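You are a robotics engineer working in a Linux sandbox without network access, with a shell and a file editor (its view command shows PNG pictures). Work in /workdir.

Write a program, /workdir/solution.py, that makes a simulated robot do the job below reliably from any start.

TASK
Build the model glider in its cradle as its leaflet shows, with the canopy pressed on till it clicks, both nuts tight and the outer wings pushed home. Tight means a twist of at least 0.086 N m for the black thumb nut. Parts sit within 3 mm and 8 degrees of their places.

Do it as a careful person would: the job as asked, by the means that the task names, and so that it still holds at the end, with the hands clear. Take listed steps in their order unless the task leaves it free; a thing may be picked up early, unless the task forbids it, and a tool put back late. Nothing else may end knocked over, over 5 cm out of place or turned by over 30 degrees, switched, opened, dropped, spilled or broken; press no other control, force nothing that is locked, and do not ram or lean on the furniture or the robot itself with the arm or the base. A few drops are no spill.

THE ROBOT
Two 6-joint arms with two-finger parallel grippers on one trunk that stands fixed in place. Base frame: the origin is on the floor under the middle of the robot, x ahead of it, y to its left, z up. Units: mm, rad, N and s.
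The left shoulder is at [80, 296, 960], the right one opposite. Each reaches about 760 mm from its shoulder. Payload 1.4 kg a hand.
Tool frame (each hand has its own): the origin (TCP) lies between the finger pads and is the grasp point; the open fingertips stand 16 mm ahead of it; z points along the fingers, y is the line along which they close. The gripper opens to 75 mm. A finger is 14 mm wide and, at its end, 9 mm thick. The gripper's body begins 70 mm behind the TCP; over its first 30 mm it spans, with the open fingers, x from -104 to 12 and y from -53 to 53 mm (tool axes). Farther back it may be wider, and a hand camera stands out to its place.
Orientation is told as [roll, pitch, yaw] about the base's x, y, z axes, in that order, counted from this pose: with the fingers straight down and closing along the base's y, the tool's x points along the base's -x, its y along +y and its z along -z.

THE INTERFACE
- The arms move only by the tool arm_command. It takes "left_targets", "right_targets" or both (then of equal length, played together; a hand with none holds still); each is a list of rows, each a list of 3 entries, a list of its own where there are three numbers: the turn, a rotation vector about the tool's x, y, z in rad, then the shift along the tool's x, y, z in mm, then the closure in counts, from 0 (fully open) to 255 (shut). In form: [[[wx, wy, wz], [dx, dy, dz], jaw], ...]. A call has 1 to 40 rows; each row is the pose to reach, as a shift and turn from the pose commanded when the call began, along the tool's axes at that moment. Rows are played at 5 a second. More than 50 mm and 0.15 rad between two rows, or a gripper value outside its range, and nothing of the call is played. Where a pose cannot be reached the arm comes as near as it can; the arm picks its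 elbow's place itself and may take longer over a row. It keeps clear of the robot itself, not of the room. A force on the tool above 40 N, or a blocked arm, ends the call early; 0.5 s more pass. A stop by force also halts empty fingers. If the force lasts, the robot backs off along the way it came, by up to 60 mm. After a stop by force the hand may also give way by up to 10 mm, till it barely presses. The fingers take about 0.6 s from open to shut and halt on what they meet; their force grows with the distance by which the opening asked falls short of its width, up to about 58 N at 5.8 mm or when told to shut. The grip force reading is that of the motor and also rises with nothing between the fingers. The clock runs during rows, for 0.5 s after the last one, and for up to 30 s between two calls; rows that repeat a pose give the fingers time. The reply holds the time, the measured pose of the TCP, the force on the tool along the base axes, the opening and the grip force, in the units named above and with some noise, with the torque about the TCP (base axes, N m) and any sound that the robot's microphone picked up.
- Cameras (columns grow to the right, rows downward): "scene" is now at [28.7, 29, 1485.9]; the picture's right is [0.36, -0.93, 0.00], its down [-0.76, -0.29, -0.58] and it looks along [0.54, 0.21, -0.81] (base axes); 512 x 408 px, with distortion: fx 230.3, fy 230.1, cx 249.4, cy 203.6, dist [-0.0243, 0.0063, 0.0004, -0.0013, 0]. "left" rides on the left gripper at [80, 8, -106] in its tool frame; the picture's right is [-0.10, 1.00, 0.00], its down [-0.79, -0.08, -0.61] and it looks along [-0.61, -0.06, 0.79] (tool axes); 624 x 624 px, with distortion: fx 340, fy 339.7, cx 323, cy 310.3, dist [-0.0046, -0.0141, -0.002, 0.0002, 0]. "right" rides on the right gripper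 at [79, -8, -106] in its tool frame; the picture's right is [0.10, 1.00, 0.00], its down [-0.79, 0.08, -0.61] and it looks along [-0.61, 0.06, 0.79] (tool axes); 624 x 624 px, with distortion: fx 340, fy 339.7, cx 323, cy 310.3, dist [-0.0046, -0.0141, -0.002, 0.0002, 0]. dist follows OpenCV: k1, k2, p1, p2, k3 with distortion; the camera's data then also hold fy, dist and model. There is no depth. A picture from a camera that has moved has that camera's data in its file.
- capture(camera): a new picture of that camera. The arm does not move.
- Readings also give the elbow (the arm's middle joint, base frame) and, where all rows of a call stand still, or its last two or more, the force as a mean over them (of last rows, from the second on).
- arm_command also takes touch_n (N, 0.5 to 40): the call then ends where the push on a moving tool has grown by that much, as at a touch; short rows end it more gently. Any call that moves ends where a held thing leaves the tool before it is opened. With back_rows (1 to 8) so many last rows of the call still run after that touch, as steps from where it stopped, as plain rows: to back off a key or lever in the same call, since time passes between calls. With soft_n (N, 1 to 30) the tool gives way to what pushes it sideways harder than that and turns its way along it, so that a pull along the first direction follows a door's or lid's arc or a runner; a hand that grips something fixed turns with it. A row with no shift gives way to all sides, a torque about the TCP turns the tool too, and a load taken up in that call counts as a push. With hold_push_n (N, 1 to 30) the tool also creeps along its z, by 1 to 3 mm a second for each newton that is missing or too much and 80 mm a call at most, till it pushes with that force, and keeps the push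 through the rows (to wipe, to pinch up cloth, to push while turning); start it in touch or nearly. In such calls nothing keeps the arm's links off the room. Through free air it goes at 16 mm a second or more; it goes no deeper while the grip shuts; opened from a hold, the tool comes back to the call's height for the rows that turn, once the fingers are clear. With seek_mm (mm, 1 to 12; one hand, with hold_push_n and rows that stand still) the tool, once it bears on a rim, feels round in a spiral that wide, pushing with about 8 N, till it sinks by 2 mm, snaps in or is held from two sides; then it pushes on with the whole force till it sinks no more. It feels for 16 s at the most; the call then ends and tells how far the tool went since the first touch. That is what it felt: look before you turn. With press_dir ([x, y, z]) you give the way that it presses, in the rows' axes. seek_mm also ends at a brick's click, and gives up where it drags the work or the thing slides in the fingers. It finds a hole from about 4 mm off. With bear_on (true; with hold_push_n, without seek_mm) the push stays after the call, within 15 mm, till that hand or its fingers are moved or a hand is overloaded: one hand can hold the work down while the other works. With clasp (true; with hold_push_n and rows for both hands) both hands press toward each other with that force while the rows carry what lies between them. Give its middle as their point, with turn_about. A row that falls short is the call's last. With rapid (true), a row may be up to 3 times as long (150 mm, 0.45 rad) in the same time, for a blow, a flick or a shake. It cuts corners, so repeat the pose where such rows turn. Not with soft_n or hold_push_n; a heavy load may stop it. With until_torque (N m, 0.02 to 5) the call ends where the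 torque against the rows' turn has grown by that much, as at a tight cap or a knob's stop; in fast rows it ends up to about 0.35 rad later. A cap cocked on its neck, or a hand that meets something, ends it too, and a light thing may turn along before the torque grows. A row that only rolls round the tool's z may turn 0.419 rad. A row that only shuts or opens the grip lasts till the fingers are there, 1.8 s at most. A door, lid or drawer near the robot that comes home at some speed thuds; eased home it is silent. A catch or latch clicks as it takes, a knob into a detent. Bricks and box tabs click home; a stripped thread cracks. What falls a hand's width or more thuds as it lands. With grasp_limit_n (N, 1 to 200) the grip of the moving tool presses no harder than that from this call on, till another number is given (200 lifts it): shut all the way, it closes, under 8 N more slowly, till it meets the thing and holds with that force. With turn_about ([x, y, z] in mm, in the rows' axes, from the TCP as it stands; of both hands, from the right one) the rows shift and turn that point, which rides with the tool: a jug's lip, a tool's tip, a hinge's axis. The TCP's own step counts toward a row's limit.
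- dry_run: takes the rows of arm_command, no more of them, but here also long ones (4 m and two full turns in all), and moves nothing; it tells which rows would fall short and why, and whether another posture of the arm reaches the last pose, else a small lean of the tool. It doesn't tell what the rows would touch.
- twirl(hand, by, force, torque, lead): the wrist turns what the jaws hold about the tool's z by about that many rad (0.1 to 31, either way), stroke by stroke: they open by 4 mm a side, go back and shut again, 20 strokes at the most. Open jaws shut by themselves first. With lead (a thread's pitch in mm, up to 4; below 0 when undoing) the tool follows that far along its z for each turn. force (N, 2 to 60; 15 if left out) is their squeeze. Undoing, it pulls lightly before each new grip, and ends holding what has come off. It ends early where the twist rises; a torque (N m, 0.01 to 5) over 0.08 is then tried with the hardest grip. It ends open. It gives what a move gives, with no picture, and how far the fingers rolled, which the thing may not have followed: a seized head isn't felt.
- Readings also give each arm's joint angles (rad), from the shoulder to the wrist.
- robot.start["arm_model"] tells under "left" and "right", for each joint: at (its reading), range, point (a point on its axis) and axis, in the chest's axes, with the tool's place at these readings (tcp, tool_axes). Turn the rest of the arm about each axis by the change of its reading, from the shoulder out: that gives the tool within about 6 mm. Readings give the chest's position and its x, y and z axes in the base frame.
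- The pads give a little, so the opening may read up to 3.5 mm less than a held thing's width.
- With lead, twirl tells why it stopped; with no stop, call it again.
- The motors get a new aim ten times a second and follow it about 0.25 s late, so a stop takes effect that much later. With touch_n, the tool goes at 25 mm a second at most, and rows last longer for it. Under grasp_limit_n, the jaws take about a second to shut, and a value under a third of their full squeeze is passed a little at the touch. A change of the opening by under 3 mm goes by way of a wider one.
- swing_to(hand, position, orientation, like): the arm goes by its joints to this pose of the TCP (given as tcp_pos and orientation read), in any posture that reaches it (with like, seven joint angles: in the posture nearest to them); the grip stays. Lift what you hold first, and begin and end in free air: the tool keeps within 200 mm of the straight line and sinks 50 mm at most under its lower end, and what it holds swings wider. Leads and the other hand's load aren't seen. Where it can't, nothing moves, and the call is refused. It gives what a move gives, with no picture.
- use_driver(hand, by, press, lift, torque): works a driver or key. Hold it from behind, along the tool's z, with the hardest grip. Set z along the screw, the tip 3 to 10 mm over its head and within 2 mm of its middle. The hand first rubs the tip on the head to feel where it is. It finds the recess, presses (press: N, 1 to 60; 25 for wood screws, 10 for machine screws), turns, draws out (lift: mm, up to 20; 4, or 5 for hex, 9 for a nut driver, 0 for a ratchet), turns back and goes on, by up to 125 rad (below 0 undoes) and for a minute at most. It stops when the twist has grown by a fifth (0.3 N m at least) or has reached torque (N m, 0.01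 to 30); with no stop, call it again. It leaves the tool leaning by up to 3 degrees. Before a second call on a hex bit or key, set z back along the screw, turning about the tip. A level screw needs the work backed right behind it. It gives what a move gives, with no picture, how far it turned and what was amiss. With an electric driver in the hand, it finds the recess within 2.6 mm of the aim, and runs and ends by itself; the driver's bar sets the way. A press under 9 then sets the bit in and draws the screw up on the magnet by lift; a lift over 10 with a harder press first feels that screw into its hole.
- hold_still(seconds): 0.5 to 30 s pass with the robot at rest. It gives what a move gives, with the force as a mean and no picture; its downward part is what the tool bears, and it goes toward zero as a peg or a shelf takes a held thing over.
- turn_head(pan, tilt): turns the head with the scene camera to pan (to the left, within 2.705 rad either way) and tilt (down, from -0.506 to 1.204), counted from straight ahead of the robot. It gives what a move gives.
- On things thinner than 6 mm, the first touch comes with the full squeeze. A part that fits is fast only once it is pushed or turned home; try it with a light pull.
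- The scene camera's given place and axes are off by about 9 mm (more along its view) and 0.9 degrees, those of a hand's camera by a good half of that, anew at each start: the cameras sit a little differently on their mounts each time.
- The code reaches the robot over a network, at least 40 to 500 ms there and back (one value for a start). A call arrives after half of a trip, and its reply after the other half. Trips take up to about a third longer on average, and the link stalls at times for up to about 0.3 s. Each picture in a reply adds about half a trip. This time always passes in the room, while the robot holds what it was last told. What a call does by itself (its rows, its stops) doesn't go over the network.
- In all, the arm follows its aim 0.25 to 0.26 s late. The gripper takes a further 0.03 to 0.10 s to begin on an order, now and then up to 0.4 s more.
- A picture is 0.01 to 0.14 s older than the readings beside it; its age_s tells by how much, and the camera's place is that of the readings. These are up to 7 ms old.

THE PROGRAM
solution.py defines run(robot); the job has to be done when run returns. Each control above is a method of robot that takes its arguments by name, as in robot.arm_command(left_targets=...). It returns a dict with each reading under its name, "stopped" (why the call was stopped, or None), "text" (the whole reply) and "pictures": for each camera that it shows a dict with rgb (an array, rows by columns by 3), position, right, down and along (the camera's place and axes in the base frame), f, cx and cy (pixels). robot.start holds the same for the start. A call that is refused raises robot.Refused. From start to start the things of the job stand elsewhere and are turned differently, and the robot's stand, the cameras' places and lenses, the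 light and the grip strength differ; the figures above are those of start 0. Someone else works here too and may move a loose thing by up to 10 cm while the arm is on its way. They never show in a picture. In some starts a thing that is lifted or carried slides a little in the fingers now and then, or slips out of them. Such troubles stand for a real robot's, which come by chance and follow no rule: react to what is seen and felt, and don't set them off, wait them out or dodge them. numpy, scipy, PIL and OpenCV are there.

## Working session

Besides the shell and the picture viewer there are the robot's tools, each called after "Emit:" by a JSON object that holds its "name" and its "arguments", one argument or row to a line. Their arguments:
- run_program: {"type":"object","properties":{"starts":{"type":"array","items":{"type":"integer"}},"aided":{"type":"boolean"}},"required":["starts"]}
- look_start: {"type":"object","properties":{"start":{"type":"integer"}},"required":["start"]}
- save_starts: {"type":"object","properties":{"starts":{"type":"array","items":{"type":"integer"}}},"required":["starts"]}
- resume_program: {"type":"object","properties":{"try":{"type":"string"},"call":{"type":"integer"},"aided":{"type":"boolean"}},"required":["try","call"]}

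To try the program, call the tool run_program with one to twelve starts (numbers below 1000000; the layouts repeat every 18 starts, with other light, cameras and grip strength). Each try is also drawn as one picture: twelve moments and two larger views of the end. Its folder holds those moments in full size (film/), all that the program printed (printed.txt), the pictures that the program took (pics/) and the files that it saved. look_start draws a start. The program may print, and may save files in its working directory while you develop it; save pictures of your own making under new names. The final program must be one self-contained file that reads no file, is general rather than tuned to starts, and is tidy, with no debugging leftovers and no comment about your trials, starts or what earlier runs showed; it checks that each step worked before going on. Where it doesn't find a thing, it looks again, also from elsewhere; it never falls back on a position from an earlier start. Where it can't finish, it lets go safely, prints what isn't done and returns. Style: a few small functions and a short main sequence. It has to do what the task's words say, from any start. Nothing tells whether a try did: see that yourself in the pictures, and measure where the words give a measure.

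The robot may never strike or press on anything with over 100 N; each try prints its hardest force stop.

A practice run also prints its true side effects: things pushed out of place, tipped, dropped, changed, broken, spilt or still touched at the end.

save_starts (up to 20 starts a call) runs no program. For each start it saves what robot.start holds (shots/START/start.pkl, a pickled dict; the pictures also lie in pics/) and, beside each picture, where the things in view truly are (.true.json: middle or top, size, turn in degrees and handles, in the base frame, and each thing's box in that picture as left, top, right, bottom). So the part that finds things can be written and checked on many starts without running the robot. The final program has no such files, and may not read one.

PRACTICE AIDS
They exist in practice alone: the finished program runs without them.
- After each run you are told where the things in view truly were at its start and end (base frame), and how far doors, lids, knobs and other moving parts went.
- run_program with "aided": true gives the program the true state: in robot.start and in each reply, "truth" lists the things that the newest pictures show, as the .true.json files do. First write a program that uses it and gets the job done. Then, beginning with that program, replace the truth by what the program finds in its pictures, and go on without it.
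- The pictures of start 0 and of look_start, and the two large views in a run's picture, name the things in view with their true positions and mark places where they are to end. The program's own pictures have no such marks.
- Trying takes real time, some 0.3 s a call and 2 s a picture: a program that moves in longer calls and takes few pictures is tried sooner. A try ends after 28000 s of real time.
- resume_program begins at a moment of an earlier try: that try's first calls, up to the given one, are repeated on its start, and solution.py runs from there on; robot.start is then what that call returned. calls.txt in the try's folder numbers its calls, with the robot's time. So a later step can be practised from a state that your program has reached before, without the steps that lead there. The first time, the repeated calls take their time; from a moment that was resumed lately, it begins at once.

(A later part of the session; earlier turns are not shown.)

Emit:
{"name": "run_program", "arguments": {
  "starts": [126,127,128,129,130,131,132,133,134,135,136,137],
  "aided": true
}}

```text
start 126: the program ran to its end; ended at 2151 s after 988 calls; force stops 0; side effects: none; picture: runs/029_start126/film.png
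truly, at the start (base frame, mm): white fuselage middle [506.0, -175.0, 783.0], turned -95.0 degrees; brass nose weight middle [495.0, 285.0, 752.0], turned -49.0 degrees; yellow flight battery middle [510.0, 197.0, 752.0], turned 170.0 degrees; white wing centre middle [520.0, -14.0, 763.0], turned -93.0 degrees; orange tailplane middle [607.0, -18.0, 761.0], turned -93.0 degrees; grey motor pod middle [452.0, 191.0, 769.0], turned 91.0 degrees; blue fin middle [640.0, 196.0, 782.0], turned -75.0 degrees; red outer wing middle [388.0, -23.0, 763.0], turned -91.0 degrees; green outer wing middle [377.0, 286.0, 763.0], turned -92.0 degrees; blue canopy middle [401.0, 446.0, 751.0], turned 16.0 degrees; black thumb nut middle [469.0, 450.0, 745.0], turned 14.0 degrees; black thumb nut middle [508.0, 415.0, 745.0], turned -89.0 degrees; green wing's holder middle [377.0, 274.0, 749.0], turned -92.0 degrees; red wing's holder middle [388.0, -11.0, 749.0], turned -91.0 degrees; fuselage holder middle [512.0, -175.0, 756.0], turned -95.0 degrees; fin holder middle [621.0, 233.0, 750.0], turned -75.0 degrees
truly, at the end (base frame, mm): white fuselage middle [518.0, 131.0, 797.0], turned -90.0 degrees; white wing centre middle [489.0, 131.0, 821.0], turned -90.0 degrees; orange tailplane middle [642.0, 131.0, 805.0], turned -91.0 degrees; grey motor pod middle [537.0, 131.0, 831.0], turned -90.0 degrees; blue fin middle [686.0, 131.0, 825.0], turned -90.0 degrees; red outer wing middle [489.0, 2.0, 829.0], turned -90.0 degrees; green outer wing middle [489.0, 260.0, 829.0], turned -90.0 degrees; blue canopy middle [409.0, 130.0, 811.0], turned -90.0 degrees; black thumb nut middle [635.0, 131.0, 813.0], turned 23.0 degrees; black thumb nut middle [479.0, 131.0, 831.0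], turned 172.0 degrees; wing jig middle [439.0, 730.0, 763.0], turned -90.0 degrees; green wing's holder middle [377.0, 274.0, 749.0], turned -92.0 degrees
988 END t=2117 cpu=183

start 127: the program ran to its end; ended at 1039 s after 514 calls; force stops 0; side effects: none; picture: runs/029_start127/film.png
truly, at the start (base frame, mm): white fuselage middle [521.0, -233.0, 783.0], turned -92.0 degrees; brass nose weight middle [381.0, 431.0, 752.0], turned -156.0 degrees; yellow flight battery middle [353.0, 62.0, 752.0], turned -23.0 degrees; white wing centre middle [497.0, -81.0, 763.0], turned -99.0 degrees; orange tailplane middle [583.0, -95.0, 761.0], turned -99.0 degrees; grey motor pod middle [496.0, 217.0, 769.0], turned 54.0 degrees; blue fin middle [633.0, 153.0, 782.0], turned -82.0 degrees; red outer wing middle [353.0, -82.0, 763.0], turned -96.0 degrees; green outer wing middle [369.0, 188.0, 763.0], turned -64.0 degrees; blue canopy middle [476.0, 383.0, 751.0], turned 47.0 degrees; black thumb nut middle [620.0, 378.0, 745.0], turned -77.0 degrees; black thumb nut middle [587.0, 294.0, 745.0], turned -72.0 degrees; green wing's holder middle [374.0, 177.0, 749.0], turned -64.0 degrees; red wing's holder middle [354.0, -70.0, 749.0], turned -96.0 degrees; tailplane holder middle [541.0, -88.0, 749.0], turned -99.0 degrees; fuselage holder middle [527.0, -234.0, 756.0], turned -92.0 degrees
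truly, at the end (base frame, mm): white fuselage middle [484.0, 478.0, 768.0], turned 154.0 degrees; white wing centre middle [497.0, -81.0, 763.0], turned -99.0 degrees; orange tailplane middle [583.0, -95.0, 761.0], turned -99.0 degrees; grey motor pod middle [475.0, 197.0, 769.0], turned -45.0 degrees; blue fin middle [611.0, 176.0, 782.0], turned -82.0 degrees; red outer wing middle [353.0, -82.0, 763.0], turned -96.0 degrees; green outer wing middle [369.0, 188.0, 763.0], turned -64.0 degrees; blue canopy middle [500.0, 370.0, 757.0], turned 154.0 degrees; black thumb nut middle [620.0, 378.0, 745.0], turned -77.0 degrees; black thumb nut middle [587.0, 294.0, 745.0], turned -72.0 degrees; wing jig middle [439.0, 680.0, 763.0], turned -90.0 degrees
Stopped, as the canopy could not be found. Not done: canopy, tailplane, wing centre, wing nut, tail nut, fin, pod, green wing, red wing
514 END t=1093 cpu=169

start 128: the program ran to its end; ended at 1852 s after 857 calls; force stops 0; side effects: none; picture: runs/029_start128/film.png
truly, at the start (base frame, mm): white fuselage middle [477.0, -384.0, 783.0], turned -86.0 degrees; brass nose weight middle [514.0, 49.0, 752.0], turned -68.0 degrees; yellow flight battery middle [487.0, 6.0, 752.0], turned 106.0 degrees; white wing centre middle [484.0, -225.0, 763.0], turned -87.0 degrees; orange tailplane middle [571.0, -220.0, 761.0], turned -87.0 degrees; grey motor pod middle [635.0, 181.0, 769.0], turned -80.0 degrees; blue fin middle [607.0, -6.0, 782.0], turned -87.0 degrees; red outer wing middle [366.0, -213.0, 763.0], turned -92.0 degrees; green outer wing middle [382.0, 115.0, 763.0], turned -83.0 degrees; blue canopy middle [501.0, 163.0, 751.0], turned -80.0 degrees; black thumb nut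 middle [507.0, 241.0, 745.0], turned 150.0 degrees; black thumb nut middle [574.0, 133.0, 745.0], turned -84.0 degrees; red wing's holder middle [367.0, -201.0, 749.0], turned -92.0 degrees; wing jig middle [439.0, 530.0, 763.0], turned -90.0 degrees; tailplane holder middle [529.0, -222.0, 749.0], turned -87.0 degrees; fuselage holder middle [484.0, -384.0, 756.0], turned -86.0 degrees
truly, at the end (base frame, mm): white fuselage middle [519.0, -70.0, 797.0], turned -90.0 degrees; white wing centre middle [491.0, -70.0, 821.0], turned -90.0 degrees; orange tailplane middle [643.0, -69.0, 805.0], turned -90.0 degrees; grey motor pod middle [539.0, -69.0, 831.0], turned -90.0 degrees; blue fin middle [688.0, -70.0, 824.0], turned -90.0 degrees; red outer wing middle [492.0, -199.0, 829.0], turned -90.0 degrees; green outer wing middle [490.0, 59.0, 829.0], turned -90.0 degrees; blue canopy middle [410.0, -70.0, 811.0], turned -90.0 degrees; black thumb nut middle [637.0, -70.0, 813.0], turned 70.0 degrees; black thumb nut middle [481.0, -70.0, 831.0], turned -155.0 degrees; wing jig middle [439.0, 530.0, 763.0], turned -90.0 degrees; fuselage holder middle [484.0, -384.0, 756.0], turned -86.0 degrees; brass joiner tube middle [577.0, 530.0, 762.0], turned -90.0 degrees; red wing's holder middle [367.0, -201.0, 749.0], turned -92.0 degrees
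857 END t=1842 cpu=152

start 129: the program ran to its end; ended at 2486 s after 1181 calls; force stops 0; side effects: none; picture: runs/029_start129/film.png
truly, at the start (base frame, mm): white fuselage middle [564.0, -285.0, 783.0], turned -85.0 degrees; brass nose weight middle [570.0, 287.0, 752.0], turned -75.0 degrees; yellow flight battery middle [556.0, 383.0, 752.0], turned 107.0 degrees; white wing centre middle [519.0, -110.0, 763.0], turned -117.0 degrees; orange tailplane middle [597.0, -149.0, 761.0], turned -117.0 degrees; grey motor pod middle [463.0, 328.0, 769.0], turned -110.0 degrees; blue fin middle [578.0, 112.0, 782.0], turned -60.0 degrees; red outer wing middle [396.0, -117.0, 763.0], turned -105.0 degrees; green outer wing middle [385.0, 185.0, 763.0], turned -113.0 degrees; blue canopy middle [384.0, 375.0, 751.0], turned 171.0 degrees; black thumb nut middle [670.0, 345.0, 745.0], turned -67.0 degrees; black thumb nut middle [618.0, 270.0, 745.0], turned -47.0 degrees; red wing's holder middle [399.0, -105.0, 749.0], turned -105.0 degrees; tailplane holder middle [559.0, -130.0, 749.0], turned -117.0 degrees; wing jig middle [439.0, 630.0, 763.0], turned -90.0 degrees; fuselage holder middle [571.0, -284.0, 756.0], turned -85.0 degrees
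truly, at the end (base frame, mm): white fuselage middle [518.0, 30.0, 797.0], turned -90.0 degrees; white wing centre middle [489.0, 31.0, 821.0], turned -90.0 degrees; orange tailplane middle [643.0, 30.0, 805.0], turned -90.0 degrees; grey motor pod middle [539.0, 30.0, 831.0], turned -90.0 degrees; blue fin middle [687.0, 30.0, 824.0], turned -90.0 degrees; red outer wing middle [488.0, -99.0, 829.0], turned -91.0 degrees; green outer wing middle [488.0, 160.0, 829.0], turned -89.0 degrees; blue canopy middle [410.0, 30.0, 811.0], turned -89.0 degrees; black thumb nut middle [480.0, 30.0, 831.0], turned 179.0 degrees; black thumb nut middle [636.0, 30.0, 813.0], turned -49.0 degrees; wing jig middle [439.0, 630.0, 763.0], turned -90.0 degrees
1181 END t=2493 cpu=184

start 130: the program ran to its end; ended at 1859 s after 942 calls; force stops 0; side effects: none; picture: runs/029_start130/film.png
truly, at the start (base frame, mm): white fuselage middle [439.0, -266.0, 783.0], turned -92.0 degrees; brass nose weight middle [564.0, 231.0, 752.0], turned -52.0 degrees; yellow flight battery middle [383.0, 397.0, 752.0], turned 66.0 degrees; white wing centre middle [451.0, -117.0, 763.0], turned -99.0 degrees; orange tailplane middle [537.0, -130.0, 761.0], turned -99.0 degrees; grey motor pod middle [440.0, 160.0, 769.0], turned 23.0 degrees; blue fin middle [577.0, 93.0, 782.0], turned -82.0 degrees; red outer wing middle [345.0, -84.0, 763.0], turned -97.0 degrees; green outer wing middle [326.0, 223.0, 763.0], turned -101.0 degrees; blue canopy middle [568.0, 313.0, 751.0], turned 32.0 degrees; black thumb nut middle [346.0, 344.0, 745.0], turned 130.0 degrees; black thumb nut middle [472.0, -16.0, 745.0], turned 15.0 degrees; green wing's holder middle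 [324.0, 212.0, 749.0], turned -101.0 degrees; red wing's holder middle [346.0, -72.0, 749.0], turned -97.0 degrees; fuselage holder middle [446.0, -266.0, 756.0], turned -92.0 degrees; tailplane holder middle [495.0, -123.0, 749.0], turned -99.0 degrees
truly, at the end (base frame, mm): white fuselage middle [469.0, 31.0, 797.0], turned -90.0 degrees; white wing centre middle [441.0, 30.0, 821.0], turned -91.0 degrees; orange tailplane middle [593.0, 31.0, 805.0], turned -91.0 degrees; grey motor pod middle [490.0, 31.0, 831.0], turned -89.0 degrees; blue fin middle [638.0, 31.0, 824.0], turned -90.0 degrees; red outer wing middle [439.0, -99.0, 829.0], turned -91.0 degrees; green outer wing middle [442.0, 159.0, 829.0], turned -90.0 degrees; blue canopy middle [360.0, 30.0, 811.0], turned -90.0 degrees; black thumb nut middle [587.0, 31.0, 813.0], turned 24.0 degrees; black thumb nut middle [431.0, 31.0, 831.0], turned 12.0 degrees; wing jig middle [389.0, 630.0, 763.0], turned -90.0 degrees; brass joiner tube middle [527.0, 630.0, 762.0], turned -90.0 degrees; green wing's holder middle [324.0, 212.0, 749.0], turned -101.0 degrees; spruce spar middle [550.0, 630.0, 761.0], turned -90.0 degrees; spruce spar middle [573.0, 630.0, 761.0], turned -90.0 degrees
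942 END t=1942 cpu=181

start 131: the program ran to its end; ended at 2187 s after 1174 calls; force stops 0; side effects: none; picture: runs/029_start131/film.png
truly, at the start (base frame, mm): white fuselage middle [490.0, -227.0, 783.0], turned -96.0 degrees; brass nose weight middle [348.0, 143.0, 752.0], turned 5.0 degrees; yellow flight battery middle [425.0, 400.0, 752.0], turned 14.0 degrees; white wing centre middle [454.0, -93.0, 763.0], turned -56.0 degrees; orange tailplane middle [527.0, -45.0, 761.0], turned -56.0 degrees; grey motor pod middle [481.0, 202.0, 769.0], turned -57.0 degrees; blue fin middle [571.0, 156.0, 782.0], turned -92.0 degrees; red outer wing middle [301.0, -63.0, 763.0], turned -94.0 degrees; green outer wing middle [376.0, 262.0, 763.0], turned -87.0 degrees; blue canopy middle [557.0, 455.0, 751.0], turned 113.0 degrees; black thumb nut middle [589.0, 389.0, 745.0], turned 4.0 degrees; black thumb nut middle [513.0, 348.0, 745.0], turned -96.0 degrees; red wing's holder middle [302.0, -51.0, 749.0], turned -94.0 degrees; tailplane holder middle [492.0, -68.0, 749.0], turned -56.0 degrees; wing jig middle [389.0, 680.0, 763.0], turned -90.0 degrees; fuselage holder middle [497.0, -228.0, 756.0], turned -96.0 degrees
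truly, at the end (base frame, mm): white fuselage middle [478.0, 85.0, 802.0], turned -91.0 degrees; white wing centre middle [450.0, 97.0, 823.0], turned -91.0 degrees; orange tailplane middle [602.0, 87.0, 809.0], turned -92.0 degrees; grey motor pod middle [499.0, 102.0, 831.0], turned -91.0 degrees; blue fin middle [615.0, 180.0, 759.0], turned 9.0 degrees; red outer wing middle [469.0, -29.0, 762.0], turned -91.0 degrees; green outer wing middle [456.0, 217.0, 773.0], turned -94.0 degrees; blue canopy middle [369.0, 94.0, 814.0], turned -91.0 degrees; black thumb nut middle [596.0, 91.0, 816.0], turned -34.0 degrees; black thumb nut middle [440.0, 102.0, 832.0], turned 147.0 degrees; wing jig middle [389.0, 680.0, 763.0], turned -90.0 degrees; green wing's holder middle [377.0, 250.0, 749.0], turned -87.0 degrees; brass joiner tube middle [527.0, 680.0, 762.0], turned -90.0 degrees; spruce spar middle [550.0, 680.0, 761.0], turned -90.0 degrees
Stopped, as the wing centre does not show in its place. Not done: red wing
1174 END t=2208 cpu=226

start 132: the program ran to its end; ended at 2011 s after 929 calls; force stops 0; side effects: none; picture: runs/029_start132/film.png
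truly, at the start (base frame, mm): white fuselage middle [582.0, -177.0, 783.0], turned -91.0 degrees; brass nose weight middle [281.0, 402.0, 752.0], turned -111.0 degrees; yellow flight battery middle [413.0, 336.0, 752.0], turned 61.0 degrees; white wing centre middle [472.0, -1.0, 763.0], turned -111.0 degrees; orange tailplane middle [553.0, -33.0, 761.0], turned -111.0 degrees; grey motor pod middle [397.0, 186.0, 769.0], turned 86.0 degrees; blue fin middle [502.0, 211.0, 782.0], turned -102.0 degrees; red outer wing middle [314.0, -14.0, 763.0], turned -90.0 degrees; green outer wing middle [306.0, 240.0, 763.0], turned -84.0 degrees; blue canopy middle [600.0, 487.0, 751.0], turned 67.0 degrees; black thumb nut middle [359.0, 454.0, 745.0], turned 9.0 degrees; black thumb nut middle [473.0, 400.0, 745.0], turned -61.0 degrees; green wing's holder middle [307.0, 228.0, 749.0], turned -84.0 degrees; red wing's holder middle [314.0, -2.0, 749.0], turned -90.0 degrees; fin holder middle [501.0, 252.0, 750.0], turned -102.0 degrees; tailplane holder middle [514.0, -17.0, 749.0], turned -111.0 degrees
truly, at the end (base frame, mm): white fuselage middle [469.0, 130.0, 797.0], turned -90.0 degrees; white wing centre middle [440.0, 130.0, 821.0], turned -91.0 degrees; orange tailplane middle [593.0, 131.0, 805.0], turned -90.0 degrees; grey motor pod middle [489.0, 130.0, 831.0], turned -90.0 degrees; blue fin middle [638.0, 130.0, 825.0], turned -90.0 degrees; red outer wing middle [439.0, 1.0, 829.0], turned -91.0 degrees; green outer wing middle [441.0, 259.0, 829.0], turned -91.0 degrees; blue canopy middle [360.0, 130.0, 811.0], turned -89.0 degrees; black thumb nut middle [430.0, 130.0, 831.0], turned 178.0 degrees; wing jig middle [389.0, 730.0, 763.0], turned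 -90.0 degrees; green wing's holder middle [307.0, 228.0, 749.0], turned -84.0 degrees; brass joiner tube middle [527.0, 730.0, 762.0], turned -90.0 degrees
929 END t=2070 cpu=192

start 133: the program ran to its end; ended at 2314 s after 1031 calls; force stops 0; side effects: none; picture: runs/029_start133/film.png
truly, at the start (base frame, mm): white fuselage middle [530.0, -273.0, 783.0], turned -88.0 degrees; brass nose weight middle [467.0, 200.0, 752.0], turned -144.0 degrees; yellow flight battery middle [565.0, 269.0, 752.0], turned -83.0 degrees; white wing centre middle [488.0, -71.0, 763.0], turned -86.0 degrees; orange tailplane middle [575.0, -65.0, 761.0], turned -86.0 degrees; grey motor pod middle [363.0, 54.0, 769.0], turned 100.0 degrees; blue fin middle [569.0, 123.0, 782.0], turned -64.0 degrees; red outer wing middle [383.0, -107.0, 763.0], turned -101.0 degrees; green outer wing middle [397.0, 214.0, 763.0], turned -97.0 degrees; blue canopy middle [492.0, 361.0, 751.0], turned -93.0 degrees; black thumb nut middle [644.0, 223.0, 745.0], turned -58.0 degrees; black thumb nut middle [654.0, 266.0, 745.0], turned -106.0 degrees; red wing's holder middle [386.0, -95.0, 749.0], turned -101.0 degrees; tailplane holder middle [533.0, -68.0, 749.0], turned -86.0 degrees; wing jig middle [439.0, 630.0, 763.0], turned -90.0 degrees; fuselage holder middle [537.0, -273.0, 756.0], turned -88.0 degrees
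truly, at the end (base frame, mm): white fuselage middle [518.0, 30.0, 797.0], turned -90.0 degrees; white wing centre middle [490.0, 30.0, 821.0], turned -91.0 degrees; orange tailplane middle [642.0, 30.0, 805.0], turned -90.0 degrees; grey motor pod middle [538.0, 30.0, 831.0], turned -90.0 degrees; blue fin middle [686.0, 30.0, 825.0], turned -90.0 degrees; red outer wing middle [487.0, -99.0, 829.0], turned -91.0 degrees; green outer wing middle [490.0, 160.0, 829.0], turned -90.0 degrees; blue canopy middle [409.0, 30.0, 811.0], turned -90.0 degrees; black thumb nut middle [635.0, 30.0, 813.0], turned -86.0 degrees; black thumb nut middle [479.0, 30.0, 831.0], turned 167.0 degrees; wing jig middle [439.0, 630.0, 763.0], turned -90.0 degrees
1031 END t=2207 cpu=178

start 134: the program ran to its end; ended at 3042 s after 1309 calls; force stops 0; side effects: none; picture: runs/029_start134/film.png
truly, at the start (base frame, mm): white fuselage middle [602.0, -283.0, 783.0], turned -88.0 degrees; brass nose weight middle [516.0, 85.0, 752.0], turned -114.0 degrees; yellow flight battery middle [338.0, 64.0, 752.0], turned 100.0 degrees; white wing centre middle [480.0, -95.0, 763.0], turned -76.0 degrees; orange tailplane middle [564.0, -74.0, 761.0], turned -76.0 degrees; blue fin middle [495.0, 177.0, 782.0], turned -86.0 degrees; red outer wing middle [377.0, -146.0, 763.0], turned -92.0 degrees; green outer wing middle [367.0, 182.0, 763.0], turned -79.0 degrees; blue canopy middle [421.0, 355.0, 751.0], turned -53.0 degrees; black thumb nut middle [563.0, 138.0, 745.0], turned -69.0 degrees; green wing's holder middle [370.0, 170.0, 749.0], turned -79.0 degrees; fin holder middle [484.0, 216.0, 750.0], turned -86.0 degrees; red wing's holder middle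 [377.0, -134.0, 749.0], turned -92.0 degrees; tailplane holder middle [524.0, -84.0, 749.0], turned -76.0 degrees; fuselage holder middle [608.0, -283.0, 756.0], turned -88.0 degrees
truly, at the end (base frame, mm): white fuselage middle [519.0, 30.0, 797.0], turned -90.0 degrees; white wing centre middle [491.0, 31.0, 821.0], turned -90.0 degrees; orange tailplane middle [643.0, 30.0, 805.0], turned -93.0 degrees; grey motor pod middle [539.0, 30.0, 831.0], turned -90.0 degrees; blue fin middle [687.0, 30.0, 825.0], turned -90.0 degrees; red outer wing middle [490.0, -99.0, 829.0], turned -91.0 degrees; green outer wing middle [491.0, 160.0, 829.0], turned -90.0 degrees; blue canopy middle [410.0, 30.0, 811.0], turned -89.0 degrees; black thumb nut middle [637.0, 30.0, 813.0], turned 177.0 degrees; black thumb nut middle [481.0, 30.0, 831.0], turned -98.0 degrees; wing jig middle [439.0, 630.0, 763.0], turned -90.0 degrees
1309 END t=2833 cpu=223

start 135: the program ran to its end; ended at 1978 s after 892 calls; force stops 0; side effects: none; picture: runs/029_start135/film.png
truly, at the start (base frame, mm): white fuselage middle [433.0, -316.0, 783.0], turned -90.0 degrees; brass nose weight middle [403.0, 164.0, 752.0], turned 33.0 degrees; yellow flight battery middle [501.0, 342.0, 752.0], turned 93.0 degrees; white wing centre middle [468.0, -125.0, 763.0], turned -123.0 degrees; orange tailplane middle [541.0, -173.0, 761.0], turned -123.0 degrees; grey motor pod middle [471.0, 113.0, 769.0], turned -136.0 degrees; blue fin middle [571.0, 53.0, 782.0], turned -96.0 degrees; red outer wing middle [329.0, -185.0, 763.0], turned -104.0 degrees; green outer wing middle [330.0, 137.0, 763.0], turned -90.0 degrees; blue canopy middle [381.0, 315.0,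 751.0], turned 13.0 degrees; black thumb nut middle [399.0, 224.0, 745.0], turned 129.0 degrees; black thumb nut middle [439.0, 210.0, 745.0], turned -55.0 degrees; green wing's holder middle [330.0, 125.0, 749.0], turned -90.0 degrees; red wing's holder middle [332.0, -173.0, 749.0], turned -104.0 degrees; fin holder middle [567.0, 94.0, 750.0], turned -96.0 degrees; tailplane holder middle [506.0, -150.0, 749.0], turned -123.0 degrees
truly, at the end (base frame, mm): white fuselage middle [469.0, -20.0, 797.0], turned -90.0 degrees; white wing centre middle [441.0, -20.0, 821.0], turned -90.0 degrees; orange tailplane middle [594.0, -20.0, 805.0], turned -90.0 degrees; grey motor pod middle [490.0, -19.0, 831.0], turned -90.0 degrees; blue fin middle [638.0, -20.0, 824.0], turned -90.0 degrees; red outer wing middle [441.0, -149.0, 829.0], turned -90.0 degrees; green outer wing middle [440.0, 109.0, 829.0], turned -90.0 degrees; blue canopy middle [360.0, -20.0, 811.0], turned -90.0 degrees; black thumb nut middle [587.0, -20.0, 813.0], turned 157.0 degrees; black thumb nut middle [431.0, -20.0, 831.0], turned 180.0 degrees; wing jig middle [389.0, 580.0, 763.0], turned -90.0 degrees; brass joiner tube middle [527.0, 580.0, 762.0], turned -90.0 degrees; fuselage holder middle [440.0, -316.0, 756.0], turned -90.0 degrees; spruce spar middle [550.0, 580.0, 761.0], turned -90.0 degrees; spruce spar middle [573.0, 580.0, 761.0], turned -90.0 degrees; fifth rib middle [309.0, 877.0, 762.0], turned 0.0 degrees
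892 END t=2054 cpu=168

start 136: the program ran to its end; ended at 2313 s after 1028 calls; force stops 0; side effects: none; picture: runs/029_start136/film.png
truly, at the start (base frame, mm): white fuselage middle [563.0, -136.0, 783.0], turned -90.0 degrees; brass nose weight middle [350.0, 182.0, 752.0], turned -104.0 degrees; yellow flight battery middle [490.0, 267.0, 752.0], turned 39.0 degrees; white wing centre middle [433.0, 0.0, 763.0], turned -73.0 degrees; orange tailplane middle [516.0, 25.0, 761.0], turned -73.0 degrees; grey motor pod middle [434.0, 190.0, 769.0], turned 109.0 degrees; blue fin middle [559.0, 215.0, 782.0], turned -90.0 degrees; red outer wing middle [318.0, 13.0, 763.0], turned -82.0 degrees; green outer wing middle [358.0, 332.0, 763.0], turned -123.0 degrees; blue canopy middle [597.0, 490.0, 751.0], turned 101.0 degrees; black thumb nut middle [515.0, 428.0, 745.0], turned 10.0 degrees; black thumb nut middle [544.0, 365.0, 745.0], turned 65.0 degrees; red wing's holder middle [317.0, 25.0, 749.0], turned -82.0 degrees; tailplane holder middle [476.0, 13.0, 749.0], turned -73.0 degrees; green wing's holder middle [351.0, 322.0, 749.0], turned -123.0 degrees; wing jig middle [389.0, 730.0, 763.0], turned -90.0 degrees
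truly, at the end (base frame, mm): white fuselage middle [469.0, 130.0, 797.0], turned -90.0 degrees; white wing centre middle [440.0, 131.0, 821.0], turned -90.0 degrees; orange tailplane middle [593.0, 130.0, 805.0], turned -91.0 degrees; grey motor pod middle [409.0, 249.0, 769.0], turned -44.0 degrees; blue fin middle [593.0, 230.0, 743.0], turned -82.0 degrees; red outer wing middle [318.0, 13.0, 763.0], turned -82.0 degrees; green outer wing middle [358.0, 332.0, 763.0], turned -123.0 degrees; blue canopy middle [360.0, 131.0, 811.0], turned -90.0 degrees; black thumb nut middle [431.0, 130.0, 831.0], turned -118.0 degrees; black thumb nut middle [587.0, 130.0, 813.0], turned 31.0 degrees; green wing's holder middle [351.0, 322.0, 749.0], turned -123.0 degrees; wing jig middle [389.0, 730.0, 763.0], turned -90.0 degrees; brass joiner tube middle [527.0, 730.0, 762.0], turned -90.0 degrees
Stopped, as neither arm can bring the fin to its seat. Not done: fin, pod, green wing, red wing
1028 END t=2130 cpu=321

start 137: the program ran to its end; ended at 1887 s after 875 calls; force stops 0; side effects: none; picture: runs/029_start137/film.png
truly, at the start (base frame, mm): white fuselage middle [454.0, -323.0, 783.0], turned -88.0 degrees; brass nose weight middle [265.0, 281.0, 752.0], turned 110.0 degrees; yellow flight battery middle [394.0, 262.0, 752.0], turned -137.0 degrees; white wing centre middle [453.0, -125.0, 763.0], turned -115.0 degrees; orange tailplane middle [532.0, -162.0, 761.0], turned -115.0 degrees; grey motor pod middle [426.0, 87.0, 769.0], turned -52.0 degrees; blue fin middle [584.0, 58.0, 782.0], turned -80.0 degrees; red outer wing middle [309.0, -164.0, 763.0], turned -92.0 degrees; green outer wing middle [332.0, 129.0, 763.0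], turned -88.0 degrees; blue canopy middle [466.0, 193.0, 751.0], turned -107.0 degrees; black thumb nut middle [449.0, 276.0, 745.0], turned -68.0 degrees; black thumb nut middle [499.0, 256.0, 745.0], turned -125.0 degrees; red wing's holder middle [309.0, -152.0, 749.0], turned -92.0 degrees; wing jig middle [389.0, 580.0, 763.0], turned -90.0 degrees; fuselage holder middle [460.0, -322.0, 756.0], turned -88.0 degrees; tailplane holder middle [494.0, -144.0, 749.0], turned -115.0 degrees
truly, at the end (base frame, mm): white fuselage middle [468.0, -20.0, 797.0], turned -90.0 degrees; white wing centre middle [439.0, -20.0, 821.0], turned -90.0 degrees; orange tailplane middle [593.0, -20.0, 805.0], turned -91.0 degrees; grey motor pod middle [488.0, -20.0, 831.0], turned -90.0 degrees; blue fin middle [636.0, -20.0, 824.0], turned -90.0 degrees; red outer wing middle [438.0, -149.0, 829.0], turned -90.0 degrees; green outer wing middle [439.0, 109.0, 829.0], turned -90.0 degrees; blue canopy middle [359.0, -20.0, 811.0], turned -90.0 degrees; black thumb nut middle [585.0, -20.0, 813.0], turned -173.0 degrees; black thumb nut middle [429.0, -20.0, 831.0], turned 140.0 degrees; wing jig middle [389.0, 580.0, 763.0], turned -90.0 degrees; brass joiner tube middle [527.0, 580.0, 762.0], turned -90.0 degrees; spruce spar middle [550.0, 580.0, 761.0], turned -90.0 degrees; fuselage holder middle [460.0, -322.0, 756.0], turned -88.0 degrees; spruce spar middle [573.0, 580.0, 761.0], turned -90.0 degrees; stick holder middle [575.0, 580.0, 751.0], turned -90.0 degrees
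875 END t=1975 cpu=178
```

```bash
cd /workdir; cat dev/tro.sh; for s in 126 127 128 129 130 131 132 133 134 135 136 137; do echo "== $s"; grep -E "TROUBLE|STOPPED|FORCED|>>.*(left the tool|thud)|DIVERGED" runs/029_start$s/notes.txt | sed 's/ !!//; s/TROUBLE //' | cut -c1-110 | head -16 | tr '\n' '|'; echo; done
```

```text
#!/bin/bash
# troubles and stopovers, runs of equal lines folded
for r in "$@"; do echo "=== $r"; grep -h "TROUBLE\|STOPOVER\|STOPPED\|FORCED\|HEADING w\|SURVEY\|WRENCHED\|DIVERGED\|  >>" /workdir/runs/${r/_/_start}/notes.txt | grep -v "torque grew\|heard: snap\|heard: click" | sed 's/ !!//; s/TROUBLE/T/; s/STOPOVER/SO/; s/wing centre/centre/g; s/neither arm can bring the .* to its seat/NOPLAN/; s/something is in the way of the/BLOCKED/' | awk '{k=$0; sub(/^[0-9]+ /,"",k); if(k!=p) printf "%s | ", substr($0,1,90); p=k} END{print ""}'; done
== 126
589 tail nut the tail nut lies elsewhere|591 tail nut the tail nut lies elsewhere|
== 127
297 canopy the canopy has not clicked|398 canopy the canopy does not go in|428 canopy the canopy does not sit in the fingers as it should|447 canopy the canopy is not where it was|512 canopy the canopy could not be found|512 STOPPED the canopy could not be found|
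== 128
600 tail nut the right hand has caught on something|
== 129

== 130
348   >> arm_command stopped in row 5 (right hand): the held thing left the tool; the commanded pose is now th|348 wing centre the right arm was stopped: stopped in row 5 (right hand): the held thing left the tool; the co|892 red wing something is in the way of the right hand|
== 131
884 red wing the red wing is not at its seat|908 red wing the right arm has no clear way|939 red wing the right arm has no clear way|968 red wing the right arm has no clear way|999 red wing the right arm has no clear way|1029 red wing the right arm has no clear way|1059 red wing the right arm has no clear way|1090 red wing the right arm has no clear way|1128 red wing the red wing has slid in the fingers|1156 red wing the wing centre does not show in its place|1156 STOPPED the wing centre does not show in its place|
== 132
378 wing nut the wing nut lies elsewhere|380 wing nut the wing nut lies elsewhere|514 FORCED|817 green wing something is in the way of the left hand|
== 133
599 tail nut the left hand has caught on something|
== 134
456 FORCED|1069 fin the fin does not go in|
== 135

== 136
697 fin something is in the way of the left hand|711 fin the fingers missed the fin|735 fin neither arm can bring the fin to its seat|757 fin neither arm can bring the fin to its seat|827 fin the fingers missed the fin|860 fin the fingers missed the fin|894 fin the fingers missed the fin|929 fin the fingers missed the fin|1004 fin the fingers missed the fin|1026 fin neither arm can bring the fin to its seat|1026 STOPPED neither arm can bring the fin to its seat|
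== 137
```

```bash
cd /workdir && export OMP_NUM_THREADS=1 && awk '$1>=262 && $1<=430' runs/029_start127/notes.txt | grep -E "PLAN|PECK|TROUBLE|>>|shut|SEATED|FIT canopy q0.[0-4]" | sed 's/ !!//' | cut -c1-130 | head -70; cat dev/tr.py; python3 dev/tr.py 029_127 270 430 fuselage | cut -c1-1500
```

```text
267 SEATED? weight 0.81 [-0.2 -0.1 -0.1 -0.9 -0.2 -0.0]
267 PLAN canopy left 2.0 [6 -0 19 0 -10 0] 
276 shut 34.4 l z757.9 err [-0.8 -0.5 -1.1] rot [-0.0 0.1 0.3] lag [-0.7 0.4 -2.3] F [-0 -0 1] T [0.01 0.06 0.04] dj [1 6 0 -3 0 -
281 FIT canopy q0.36 at [404.0 8.4 845.7] [-0.5 0.0 1.1] moved [0.3 -0.9 -0.0] [-0.7 -0.0 0.7]
285 PECK canopy [-1.0 -0.5 -0.0] st 0 left 19.2 
287 PECK canopy [0.1 0.5 -0.0] st 0 left 14.4 
289 PECK canopy [0.2 -0.2 0.0] st 0 left 8.5 
291 PECK canopy [0.6 0.2 0.0] st 0 left 3.3 
293 PECK canopy [3.2 0.7 0.0] st 0 left 0.0 
295 PECK canopy [5.9 -1.1 0.1] st 1 left 2.2 
297 PECK canopy [8.5 -0.9 0.1] st 2 left 0.6 ASTRAY
297 TROUBLE canopy the canopy has not clicked
311 PLAN canopy left 2.0 [4 -0 20 0 -20 0] 
322 shut 34.4 l z758.5 err [-1.2 -0.6 -1.0] rot [-0.1 0.3 0.1] lag [0.3 -0.2 -1.3] F [-1 -0 1] T [0.04 0.01 0.04] dj [-2 2 4 -9 3 
331 PECK canopy [0.9 -0.4 0.0] st 0 left 17.7 
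333 PECK canopy [-0.8 -0.1 -0.0] st 0 left 13.8 
335 PECK canopy [-0.4 0.3 -0.0] st 0 left 10.7 
337 FIT canopy q0.48 at [408.9 78.6 806.9] [0.1 0.4 0.5] moved [3.8 0.2 0.0] [-0.4 1.0 0.3]
337 PECK canopy [1.0 -0.8 0.0] st 0 left 7.6 
339 PECK canopy [1.2 -1.4 0.0] st 0 left 6.2 
341 PECK canopy [2.5 -1.3 0.0] st 1 left 5.5 
343 PECK canopy [7.0 -1.6 0.0] st 2 left 5.4 
345 PECK canopy [9.1 -2.1 0.0] st 3 left 5.6 ASTRAY
354 PECK canopy [0.6 -1.2 0.0] st 0 left 18.9 
356 PECK canopy [-0.0 -0.0 0.0] st 0 left 15.1 
358 PECK canopy [2.8 -0.1 0.0] st 0 left 13.1 
360 PECK canopy [3.8 -1.0 0.0] st 1 left 14.2 
362 PECK canopy [3.9 -1.1 0.0] st 2 left 13.8 
364 PECK canopy [4.5 -0.3 0.0] st 3 left 12.8 
366 PECK canopy [4.3 -1.2 0.0] st 4 left 14.3 
368 PECK canopy [0.2 -2.2 0.0] st 0 left 6.8 
370 PECK canopy [2.4 -1.7 0.0] st 0 left 3.9 
372 PECK canopy [2.9 -1.6 0.0] st 1 left 4.2 
374 PECK canopy [8.1 -1.6 0.0] st 2 left 4.4 ASTRAY
383 PECK canopy [-0.2 -0.6 0.0] st 0 left 19.3 
385 PECK canopy [-0.8 0.5 -0.0] st 0 left 15.0 
387 PECK canopy [1.5 0.2 -0.0] st 0 left 11.6 
389 PECK canopy [-1.3 0.3 -0.0] st 0 left 6.9 
390   >> arm_command None | heard: snap
391 PECK canopy [0.1 -0.5 0.0] st 0 left 3.3 
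393 PECK canopy [7.0 -0.7 -0.0] st 1 left 4.1 
395 PECK canopy [11.2 -0.4 -0.0] st 2 left 4.8 ASTRAY
398 TROUBLE canopy the canopy does not go in
409 FIT canopy q0.30 at [435.5 373.3 740.2] [-0.0 -0.0 87.4] moved [-1.0 0.3 0.2] [0.0 -0.0 0.4]
411 FIT canopy q0.45 at [442.0 371.5 740.1] [0.0 -0.0 86.4] moved [5.5 -1.5 0.1] [0.0 0.0 -0.5]
412 PLAN canopy left 2.1 [8 0 18 0 0 0] 
414 FIT canopy q0.36 at [441.8 373.0 740.2] [0.0 0.0 89.0] moved [-0.1 1.4 0.2] [0.0 0.0 2.6]
425 shut 34.5 l z756.5 err [0.1 0.0 -0.6] rot [0.1 -0.3 -0.1] lag [-2.0 0.5 -1.4] F [1 -0 1] T [0.06 0.01 0.01] dj [1 -1 8 -5 5 3]
428 FIT canopy q0.28 at [439.9 369.4 765.4] [0.3 0.5 86.5] moved [-0.2 -0.3 0.0] [0.1 0.1 -0.3]
428 FIT canopy q0.29 at [439.8 369.0 766.4] [1.7 -0.7 86.3] moved [-0.3 -1.0 1.0] [1.8 0.2 -0.5]
428 FIT canopy q0.32 at [439.2 370.3 767.2] [-5.4 7.2 86.3] moved [-0.8 1.1 -0.2] [6.4 0.1 -0.4]
428 FIT canopy q0.32 at [440.5 368.0 763.7] [8.0 -7.9 85.8] moved [0.2 -3.2 0.2] [-3.9 0.2 -0.7]
428 FIT canopy q0.37 at [441.1 371.9 772.6] [-18.3 22.1 88.5] moved [1.1 4.5 2.6] [3.2 1.8 2.9]
428 FIT canopy q0.24 at [440.8 368.9 760.7] [16.3 -17.0 86.9] moved [0.5 -4.3 -1.2] [-7.1 -0.1 1.1]
428 FIT canopy q0.40 at [440.6 368.2 774.3] [-31.8 34.9 83.1] moved [0.6 1.3 1.1] [3.2 0.5 0.6]
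428 FIT canopy q0.23 at [440.8 371.2 760.4] [30.7 -33.0 83.9] moved [0.2 -6.0 -1.0] [-4.8 -0.8 0.8]
428 FIT canopy q0.27 at [440.6 365.7 759.0] [-6.2 5.4 86.1] moved [0.4 -2.7 3.5] [-7.2 -0.7 -0.5]
428 FIT canopy q0.25 at [440.4 364.8 758.4] [-8.8 8.6 86.2] moved [0.3 -1.3 0.6] [3.4 -1.1 -0.2]
428 FIT canopy q0.22 at [439.5 376.3 753.4] [13.8 -11.7 85.8] moved [-0.7 1.6 -0.7] [2.3 1.3 -0.2]
428 FIT canopy q0.24 at [439.9 362.8 761.0] [-17.7 18.9 85.0] moved [0.0 -0.2 -0.1] [5.3 -0.7 -0.3]
428 FIT canopy q0.26 at [440.9 377.9 752.1] [19.0 -20.2 84.2] moved [0.2 -0.9 -1.4] [-3.2 0.0 -1.1]
428 FIT canopy q0.31 at [438.9 362.6 766.7] [-31.7 34.9 81.8] moved [-0.5 2.8 0.5] [3.1 0.0 -0.6]
428 FIT canopy q0.30 at [442.9 384.5 751.4] [35.5 -41.1 82.7] moved [1.5 -0.9 -4.2] [3.5 -3.1 0.5]
428 FIT canopy q0.16 at [438.5 372.5 747.7] [3.4 1.6 89.1] moved [-1.1 2.5 2.3] [1.4 2.8 2.3]
428 FIT canopy q0.23 at [440.5 364.8 749.5] [-9.7 10.1 87.2] moved [0.6 1.4 1.3] [1.8 -0.5 0.8]
428 FIT canopy q0.20 at [439.1 382.6 745.2] [17.3 -14.0 85.3] moved [-1.1 4.7 0.6] [6.1 2.0 -0.2]
428 FIT canopy q0.19 at [440.0 356.0 754.1] [-24.8 26.1 85.1] moved [0.5 -0.7 1.1] [-3.8 -0.0 1.0]
428 FIT canopy q0.22 at [439.2 382.4 746.5] [21.1 -18.1 84.4] moved [-1.3 -1.1 1.9] [-3.1 2.6 -0.2]
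428 FIT canopy q0.27 at [438.7 355.3 766.6] [-38.3 43.6 80.3] moved [-0.2 4.0 5.9] [-6.8 1.8 -0.2]
428 FIT canopy q0.29 at [443.0 394.6 746.1] [40.6 -45.9 80.0] moved [1.2 1.3 -3.4] [10.1 -2.7 -0.2]
"""tr.py RUN_START FROM TO name [step]: true centre/yaw/tilt of all things with that name, call by call (only changes)"""
import sys,pickle
D=pickle.load(open('/workdir/runs/'+sys.argv[1].replace('_','_start')+'/log.pkl','rb'));a,b=map(int,sys.argv[2:4]);last=None;out=[]
for e in D['log']:
    if a<=e['n']<=b:
        c=[t for t in e['rep'].get('truth') or [] if sys.argv[4] in t['name'] and ('holder' in sys.argv[4] or 'holder' not in t['name'])]
        s=' '.join('(%d,%d,%d y%d t%d)'%(*t['centre'],t['yaw'],t['tilt']) for t in c)
        if s and s!=last: out.append('%d%s'%(e['n'],s));last=s
print(' '.join(out))
270(518,80,809 y-90 t6) 292(520,81,810 y-90 t6) 294(523,82,810 y-89 t6) 296(523,81,810 y-89 t6) 332(523,81,810 y-90 t6) 334(522,81,810 y-90 t6) 340(522,81,810 y-89 t6) 342(526,81,810 y-89 t6) 344(529,79,811 y-90 t6) 347(529,80,811 y-90 t6) 359(529,79,811 y-90 t6) 367(521,81,810 y-90 t6) 369(521,81,810 y-89 t6) 371(523,80,810 y-90 t6) 373(527,80,811 y-90 t6) 386(525,81,810 y-90 t6) 388(522,81,810 y-90 t6) 390(522,81,810 y-89 t6) 392(527,81,810 y-89 t5) 394(531,81,810 y-89 t5) 397(528,82,810 y-89 t4) 398(526,83,833 y-89 t3) 399(523,85,836 y-90 t3) 400(522,85,858 y-90 t3) 401(445,479,782 y-2 t3) 402(446,479,781 y-2 t3) 403(446,478,784 y-2 t5) 404(446,478,785 y-3 t5) 405(446,480,780 y-2 t3) 421(447,480,780 y-2 t3) 422(448,480,780 y-2 t3) 425(449,480,781 y-1 t3) 426(447,479,782 y-2 t2) 427(451,481,805 y-3 t3) 428(450,480,805 y-3 t3) 429(448,480,809 y-3 t3) 430(448,480,831 y-3 t3)
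```

View /workdir/runs/029_start127/film.png

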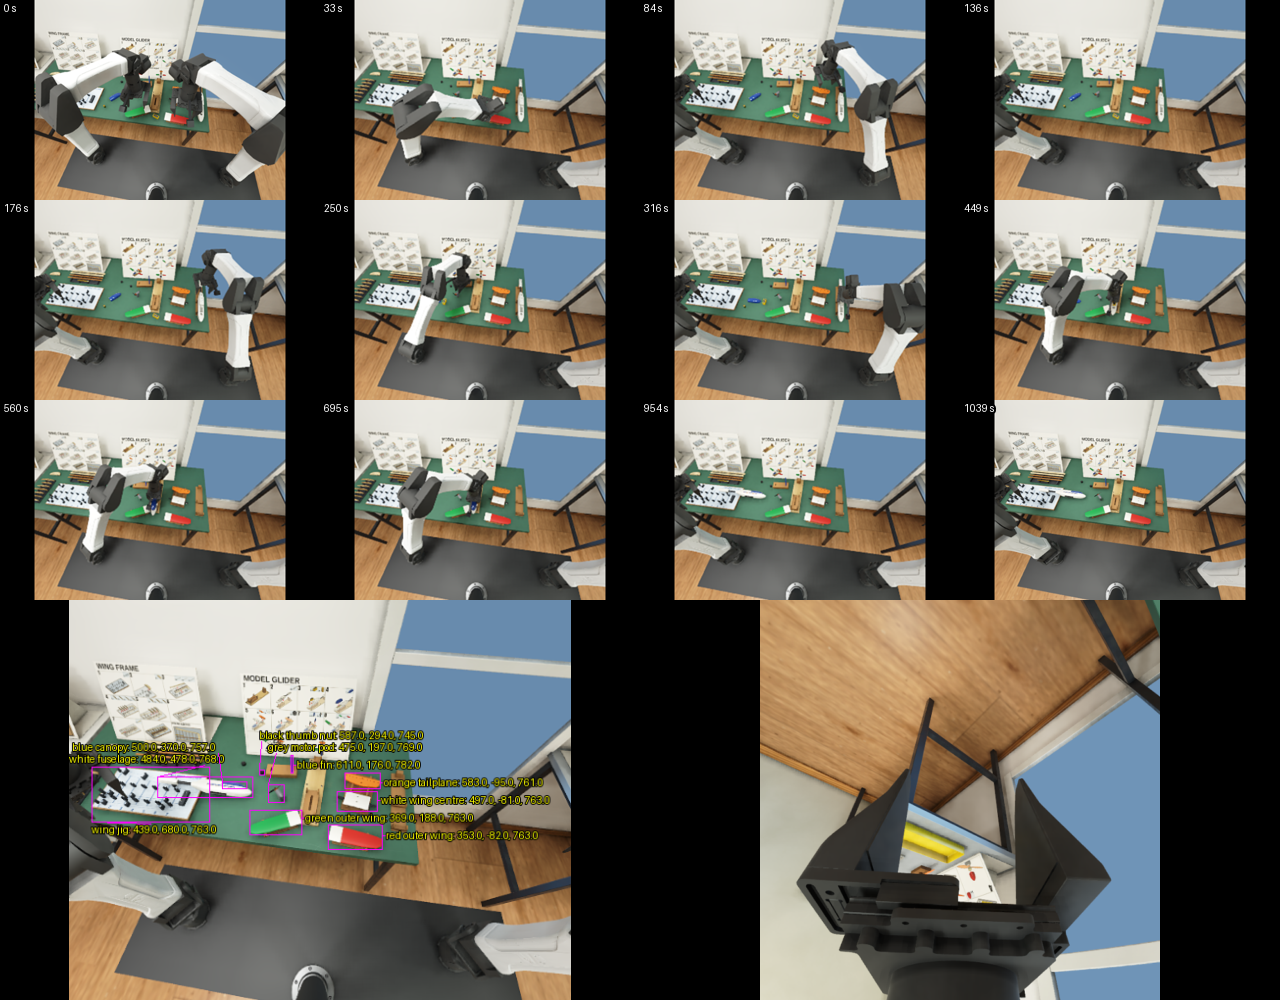

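```bash
cd /workdir && export OMP_NUM_THREADS=1 && python3 dev/tr.py 029_127 120 270 fuselage | cut -c1-1200;  awk '$1>=150 && $1<=270' runs/029_start127/notes.txt | grep -E "PLAN|PECK|TROUBLE|>>|shut|SEATED|FIT fusel|open" | sed 's/ !!//' | cut -c1-118 | tail -62
```

```text
120(521,-233,783 y-92 t0) 160(521,-232,784 y-92 t0) 161(516,-233,786 y-92 t1) 162(518,-232,811 y-92 t1) 164(487,112,874 y-90 t3) 165(445,149,830 y-89 t2) 167(516,81,839 y-90 t1) 168(518,82,821 y-90 t0) 169(516,80,810 y-90 t1) 171(518,80,804 y-90 t1) 173(518,80,799 y-90 t1) 175(519,80,798 y-90 t0) 177(519,81,798 y-90 t1) 182(519,80,798 y-90 t0) 218(519,80,797 y-90 t0) 222(519,80,798 y-90 t0) 254(514,77,811 y-91 t6) 256(515,78,815 y-91 t8) 258(516,79,815 y-90 t8) 260(516,80,816 y-90 t9) 262(516,80,815 y-90 t9) 263(518,80,809 y-90 t6)
151 FIT fuselage q0.86 at [451.8 -234.9 753.3] [-0.3 0.2 -2.1] moved [0.4 0.9 -3.0] [-0.3 0.2 0.1]
154 FIT fuselage q0.76 at [451.2 -233.8 754.0] [0.1 0.3 -2.0] moved [-0.6 1.1 -2.4] [0.1 0.3 0.1]
160 shut 35.6 r z783.3 err [-0.2 -0.0 -0.5] rot [0.2 -0.0 -0.1] lag [-0.5 0.5 -2.3] F [-1 -1 0] T [0.00 -0.04 0.01] dj
163 FIT fuselage q0.70 at [448.9 -233.5 782.6] [0.2 0.9 -2.3] moved [0.8 -0.3 -0.0] [0.2 0.0 -0.4]
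163 FIT fuselage q0.70 at [448.9 -233.5 782.6] [0.2 0.9 -2.3] moved [0.8 -0.3 -0.0] [0.2 0.0 -0.4]
166 FIT fuselage q0.44 at [384.7 147.6 809.4] [0.1 -0.5 0.4] moved [1.7 -0.3 -0.8] [0.8 -1.0 -0.1]
166 FIT fuselage q0.64 at [382.2 147.4 806.9] [-0.5 2.6 0.5] moved [0.7 -0.0 -6.4] [0.2 2.1 0.1]
170 FIT fuselage q0.65 at [453.6 77.1 783.5] [-0.1 0.8 -0.2] moved [0.3 0.0 -0.1] [0.2 -0.1 0.0]
170 FIT fuselage q0.62 at [452.5 76.9 784.0] [-0.4 1.1 -0.2] moved [-0.6 -0.1 0.1] [-0.0 0.2 0.0]
170 PECK fuselage [-2.4 -0.6 0.0] st 0 left 12.6 
172 FIT fuselage q0.66 at [456.2 76.8 777.1] [-0.4 0.9 -0.2] moved [0.3 0.0 -0.1] [0.3 -0.1 0.0]
172 FIT fuselage q0.63 at [455.3 76.4 777.5] [-1.0 1.2 -0.3] moved [-0.5 -0.1 0.1] [-0.3 0.2 0.0]
172 PECK fuselage [0.1 -0.7 -0.0] st 0 left 6.0 
174 FIT fuselage q0.63 at [455.0 77.1 773.1] [-0.6 1.0 -0.2] moved [-0.4 -0.1 0.1] [-0.3 0.1 -0.0]
174 FIT fuselage q0.65 at [455.9 77.5 772.7] [0.0 0.8 -0.1] moved [0.4 0.1 -0.1] [0.4 -0.1 0.0]
174 PECK fuselage [-1.0 -0.8 0.0] st 0 left 2.4 
176 FIT fuselage q0.64 at [455.7 78.2 770.4] [0.3 0.3 -0.3] moved [-0.2 -0.1 0.1] [0.1 -0.1 -0.1]
176 PECK fuselage [0.1 -0.1 -0.0] st 0 left 0.2 
178 FIT fuselage q0.66 at [457.1 77.9 770.1] [-0.1 0.3 -0.4] moved [0.4 0.1 -0.0] [0.3 -0.3 0.0]
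178 PECK fuselage [1.2 0.3 -0.0] st 1 left -0.1 
180 FIT fuselage q0.67 at [457.6 77.5 770.0] [-0.6 0.3 -0.4] moved [0.4 0.0 0.1] [0.1 -0.4 0.0]
180 PECK fuselage [1.8 -0.1 -0.0] st 2 left -1.0 
182 open r z805.1  lag [0.2 -0.4 -0.9] F [-0 -1 -1] T [0.01 0.00 0.01] dj [-0 -1 6 -6 -1 1] w45.8
186 FIT fuselage q0.82 at [456.9 77.8 770.3] [0.0 0.1 -0.4] moved [0.2 -0.1 -0.1] [-0.0 -0.1 -0.0]
186 SEATED? fuselage 0.82 [0.3 -0.0 -0.2 -0.0 -0.1 -0.0]
186 PLAN battery left 1.6 [4 -0 34 31 -0 176] 
198 shut 18.0 l z773.8 err [0.9 -0.1 0.2] rot [0.0 -0.0 0.1] lag [-1.6 1.0 -3.5] F [0 0 2] T [-0.02 -0.04 0.02] dj [1 
203 FIT fuselage q0.82 at [456.5 78.8 770.5] [-1.0 0.2 -0.4] moved [0.1 -0.2 -0.1] [-0.8 -0.0 -0.1]
207 PECK battery [0.1 0.2 -0.0] st 0 left 20.2 
209 PECK battery [0.3 0.9 -0.0] st 0 left 17.1 
211 PECK battery [-0.8 0.5 -0.0] st 0 left 13.7 
213 PECK battery [0.2 -0.4 0.0] st 0 left 9.3 
215 PECK battery [-0.1 0.1 -0.0] st 0 left 5.2 
217 PECK battery [-0.7 0.7 -0.0] st 0 left 1.6 
219 PECK battery [0.1 0.3 -0.0] st 1 left 1.0 
221 PECK battery [0.1 0.1 -0.0] st 2 left 0.9 
223 open l z821.1  lag [0.7 0.2 -1.0] F [0 0 -0] T [0.04 0.03 -0.04] dj [1 4 -3 0 0 0] w27.6
227 FIT fuselage q0.81 at [456.6 79.4 770.0] [-0.1 0.1 -0.3] moved [0.0 0.1 0.1] [0.1 -0.0 0.0]
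227 SEATED? battery 0.85 [0.3 0.1 0.3 0.1 -1.3 -0.2]
227 PLAN weight left 1.9 [-0 -3 34 12 -12 89] 
236 shut 14.0 l z771.7 err [-0.1 -0.6 -2.0] rot [-0.1 0.2 -0.1] lag [-2.1 -0.2 -1.5] F [-1 0 1] T [0.00 0.01 0.00] dj 
241 FIT fuselage q0.87 at [456.0 77.9 770.9] [-0.6 0.3 -0.6] moved [0.1 -0.1 -0.1] [-0.2 0.0 -0.1]
245 PECK weight [-0.7 0.5 -0.0] st 0 left 20.8 
247 PECK weight [1.4 -1.4 0.0] st 0 left 17.4 
249 PECK weight [1.2 -1.5 0.0] st 0 left 13.3 
251 PECK weight [-0.2 -0.0 0.0] st 0 left 10.0 
253 PECK weight [-5.9 0.7 0.0] st 0 left 6.9 
255 PECK weight [-7.6 1.7 0.0] st 0 left 0.2 
257 PECK weight [-5.9 -0.1 0.0] st 0 left -1.1 
259 PECK weight [-5.2 -0.2 0.0] st 1 left -1.2 
261 PECK weight [-4.5 -0.3 0.0] st 2 left -1.2 
263 open l z816.4  lag [-0.2 1.4 -1.5] F [-1 -1 1] T [-0.02 -0.02 -0.01] dj [3 2 3 -1 -1 1] w23.3
267 FIT fuselage q0.60 at [454.6 78.8 770.2] [0.0 -0.1 -0.1] moved [-0.1 0.1 0.1] [-0.1 -0.0 0.0]
267 SEATED? weight 0.81 [-0.2 -0.1 -0.1 -0.9 -0.2 -0.0]
267 PLAN canopy left 2.0 [6 -0 19 0 -10 0] 
```

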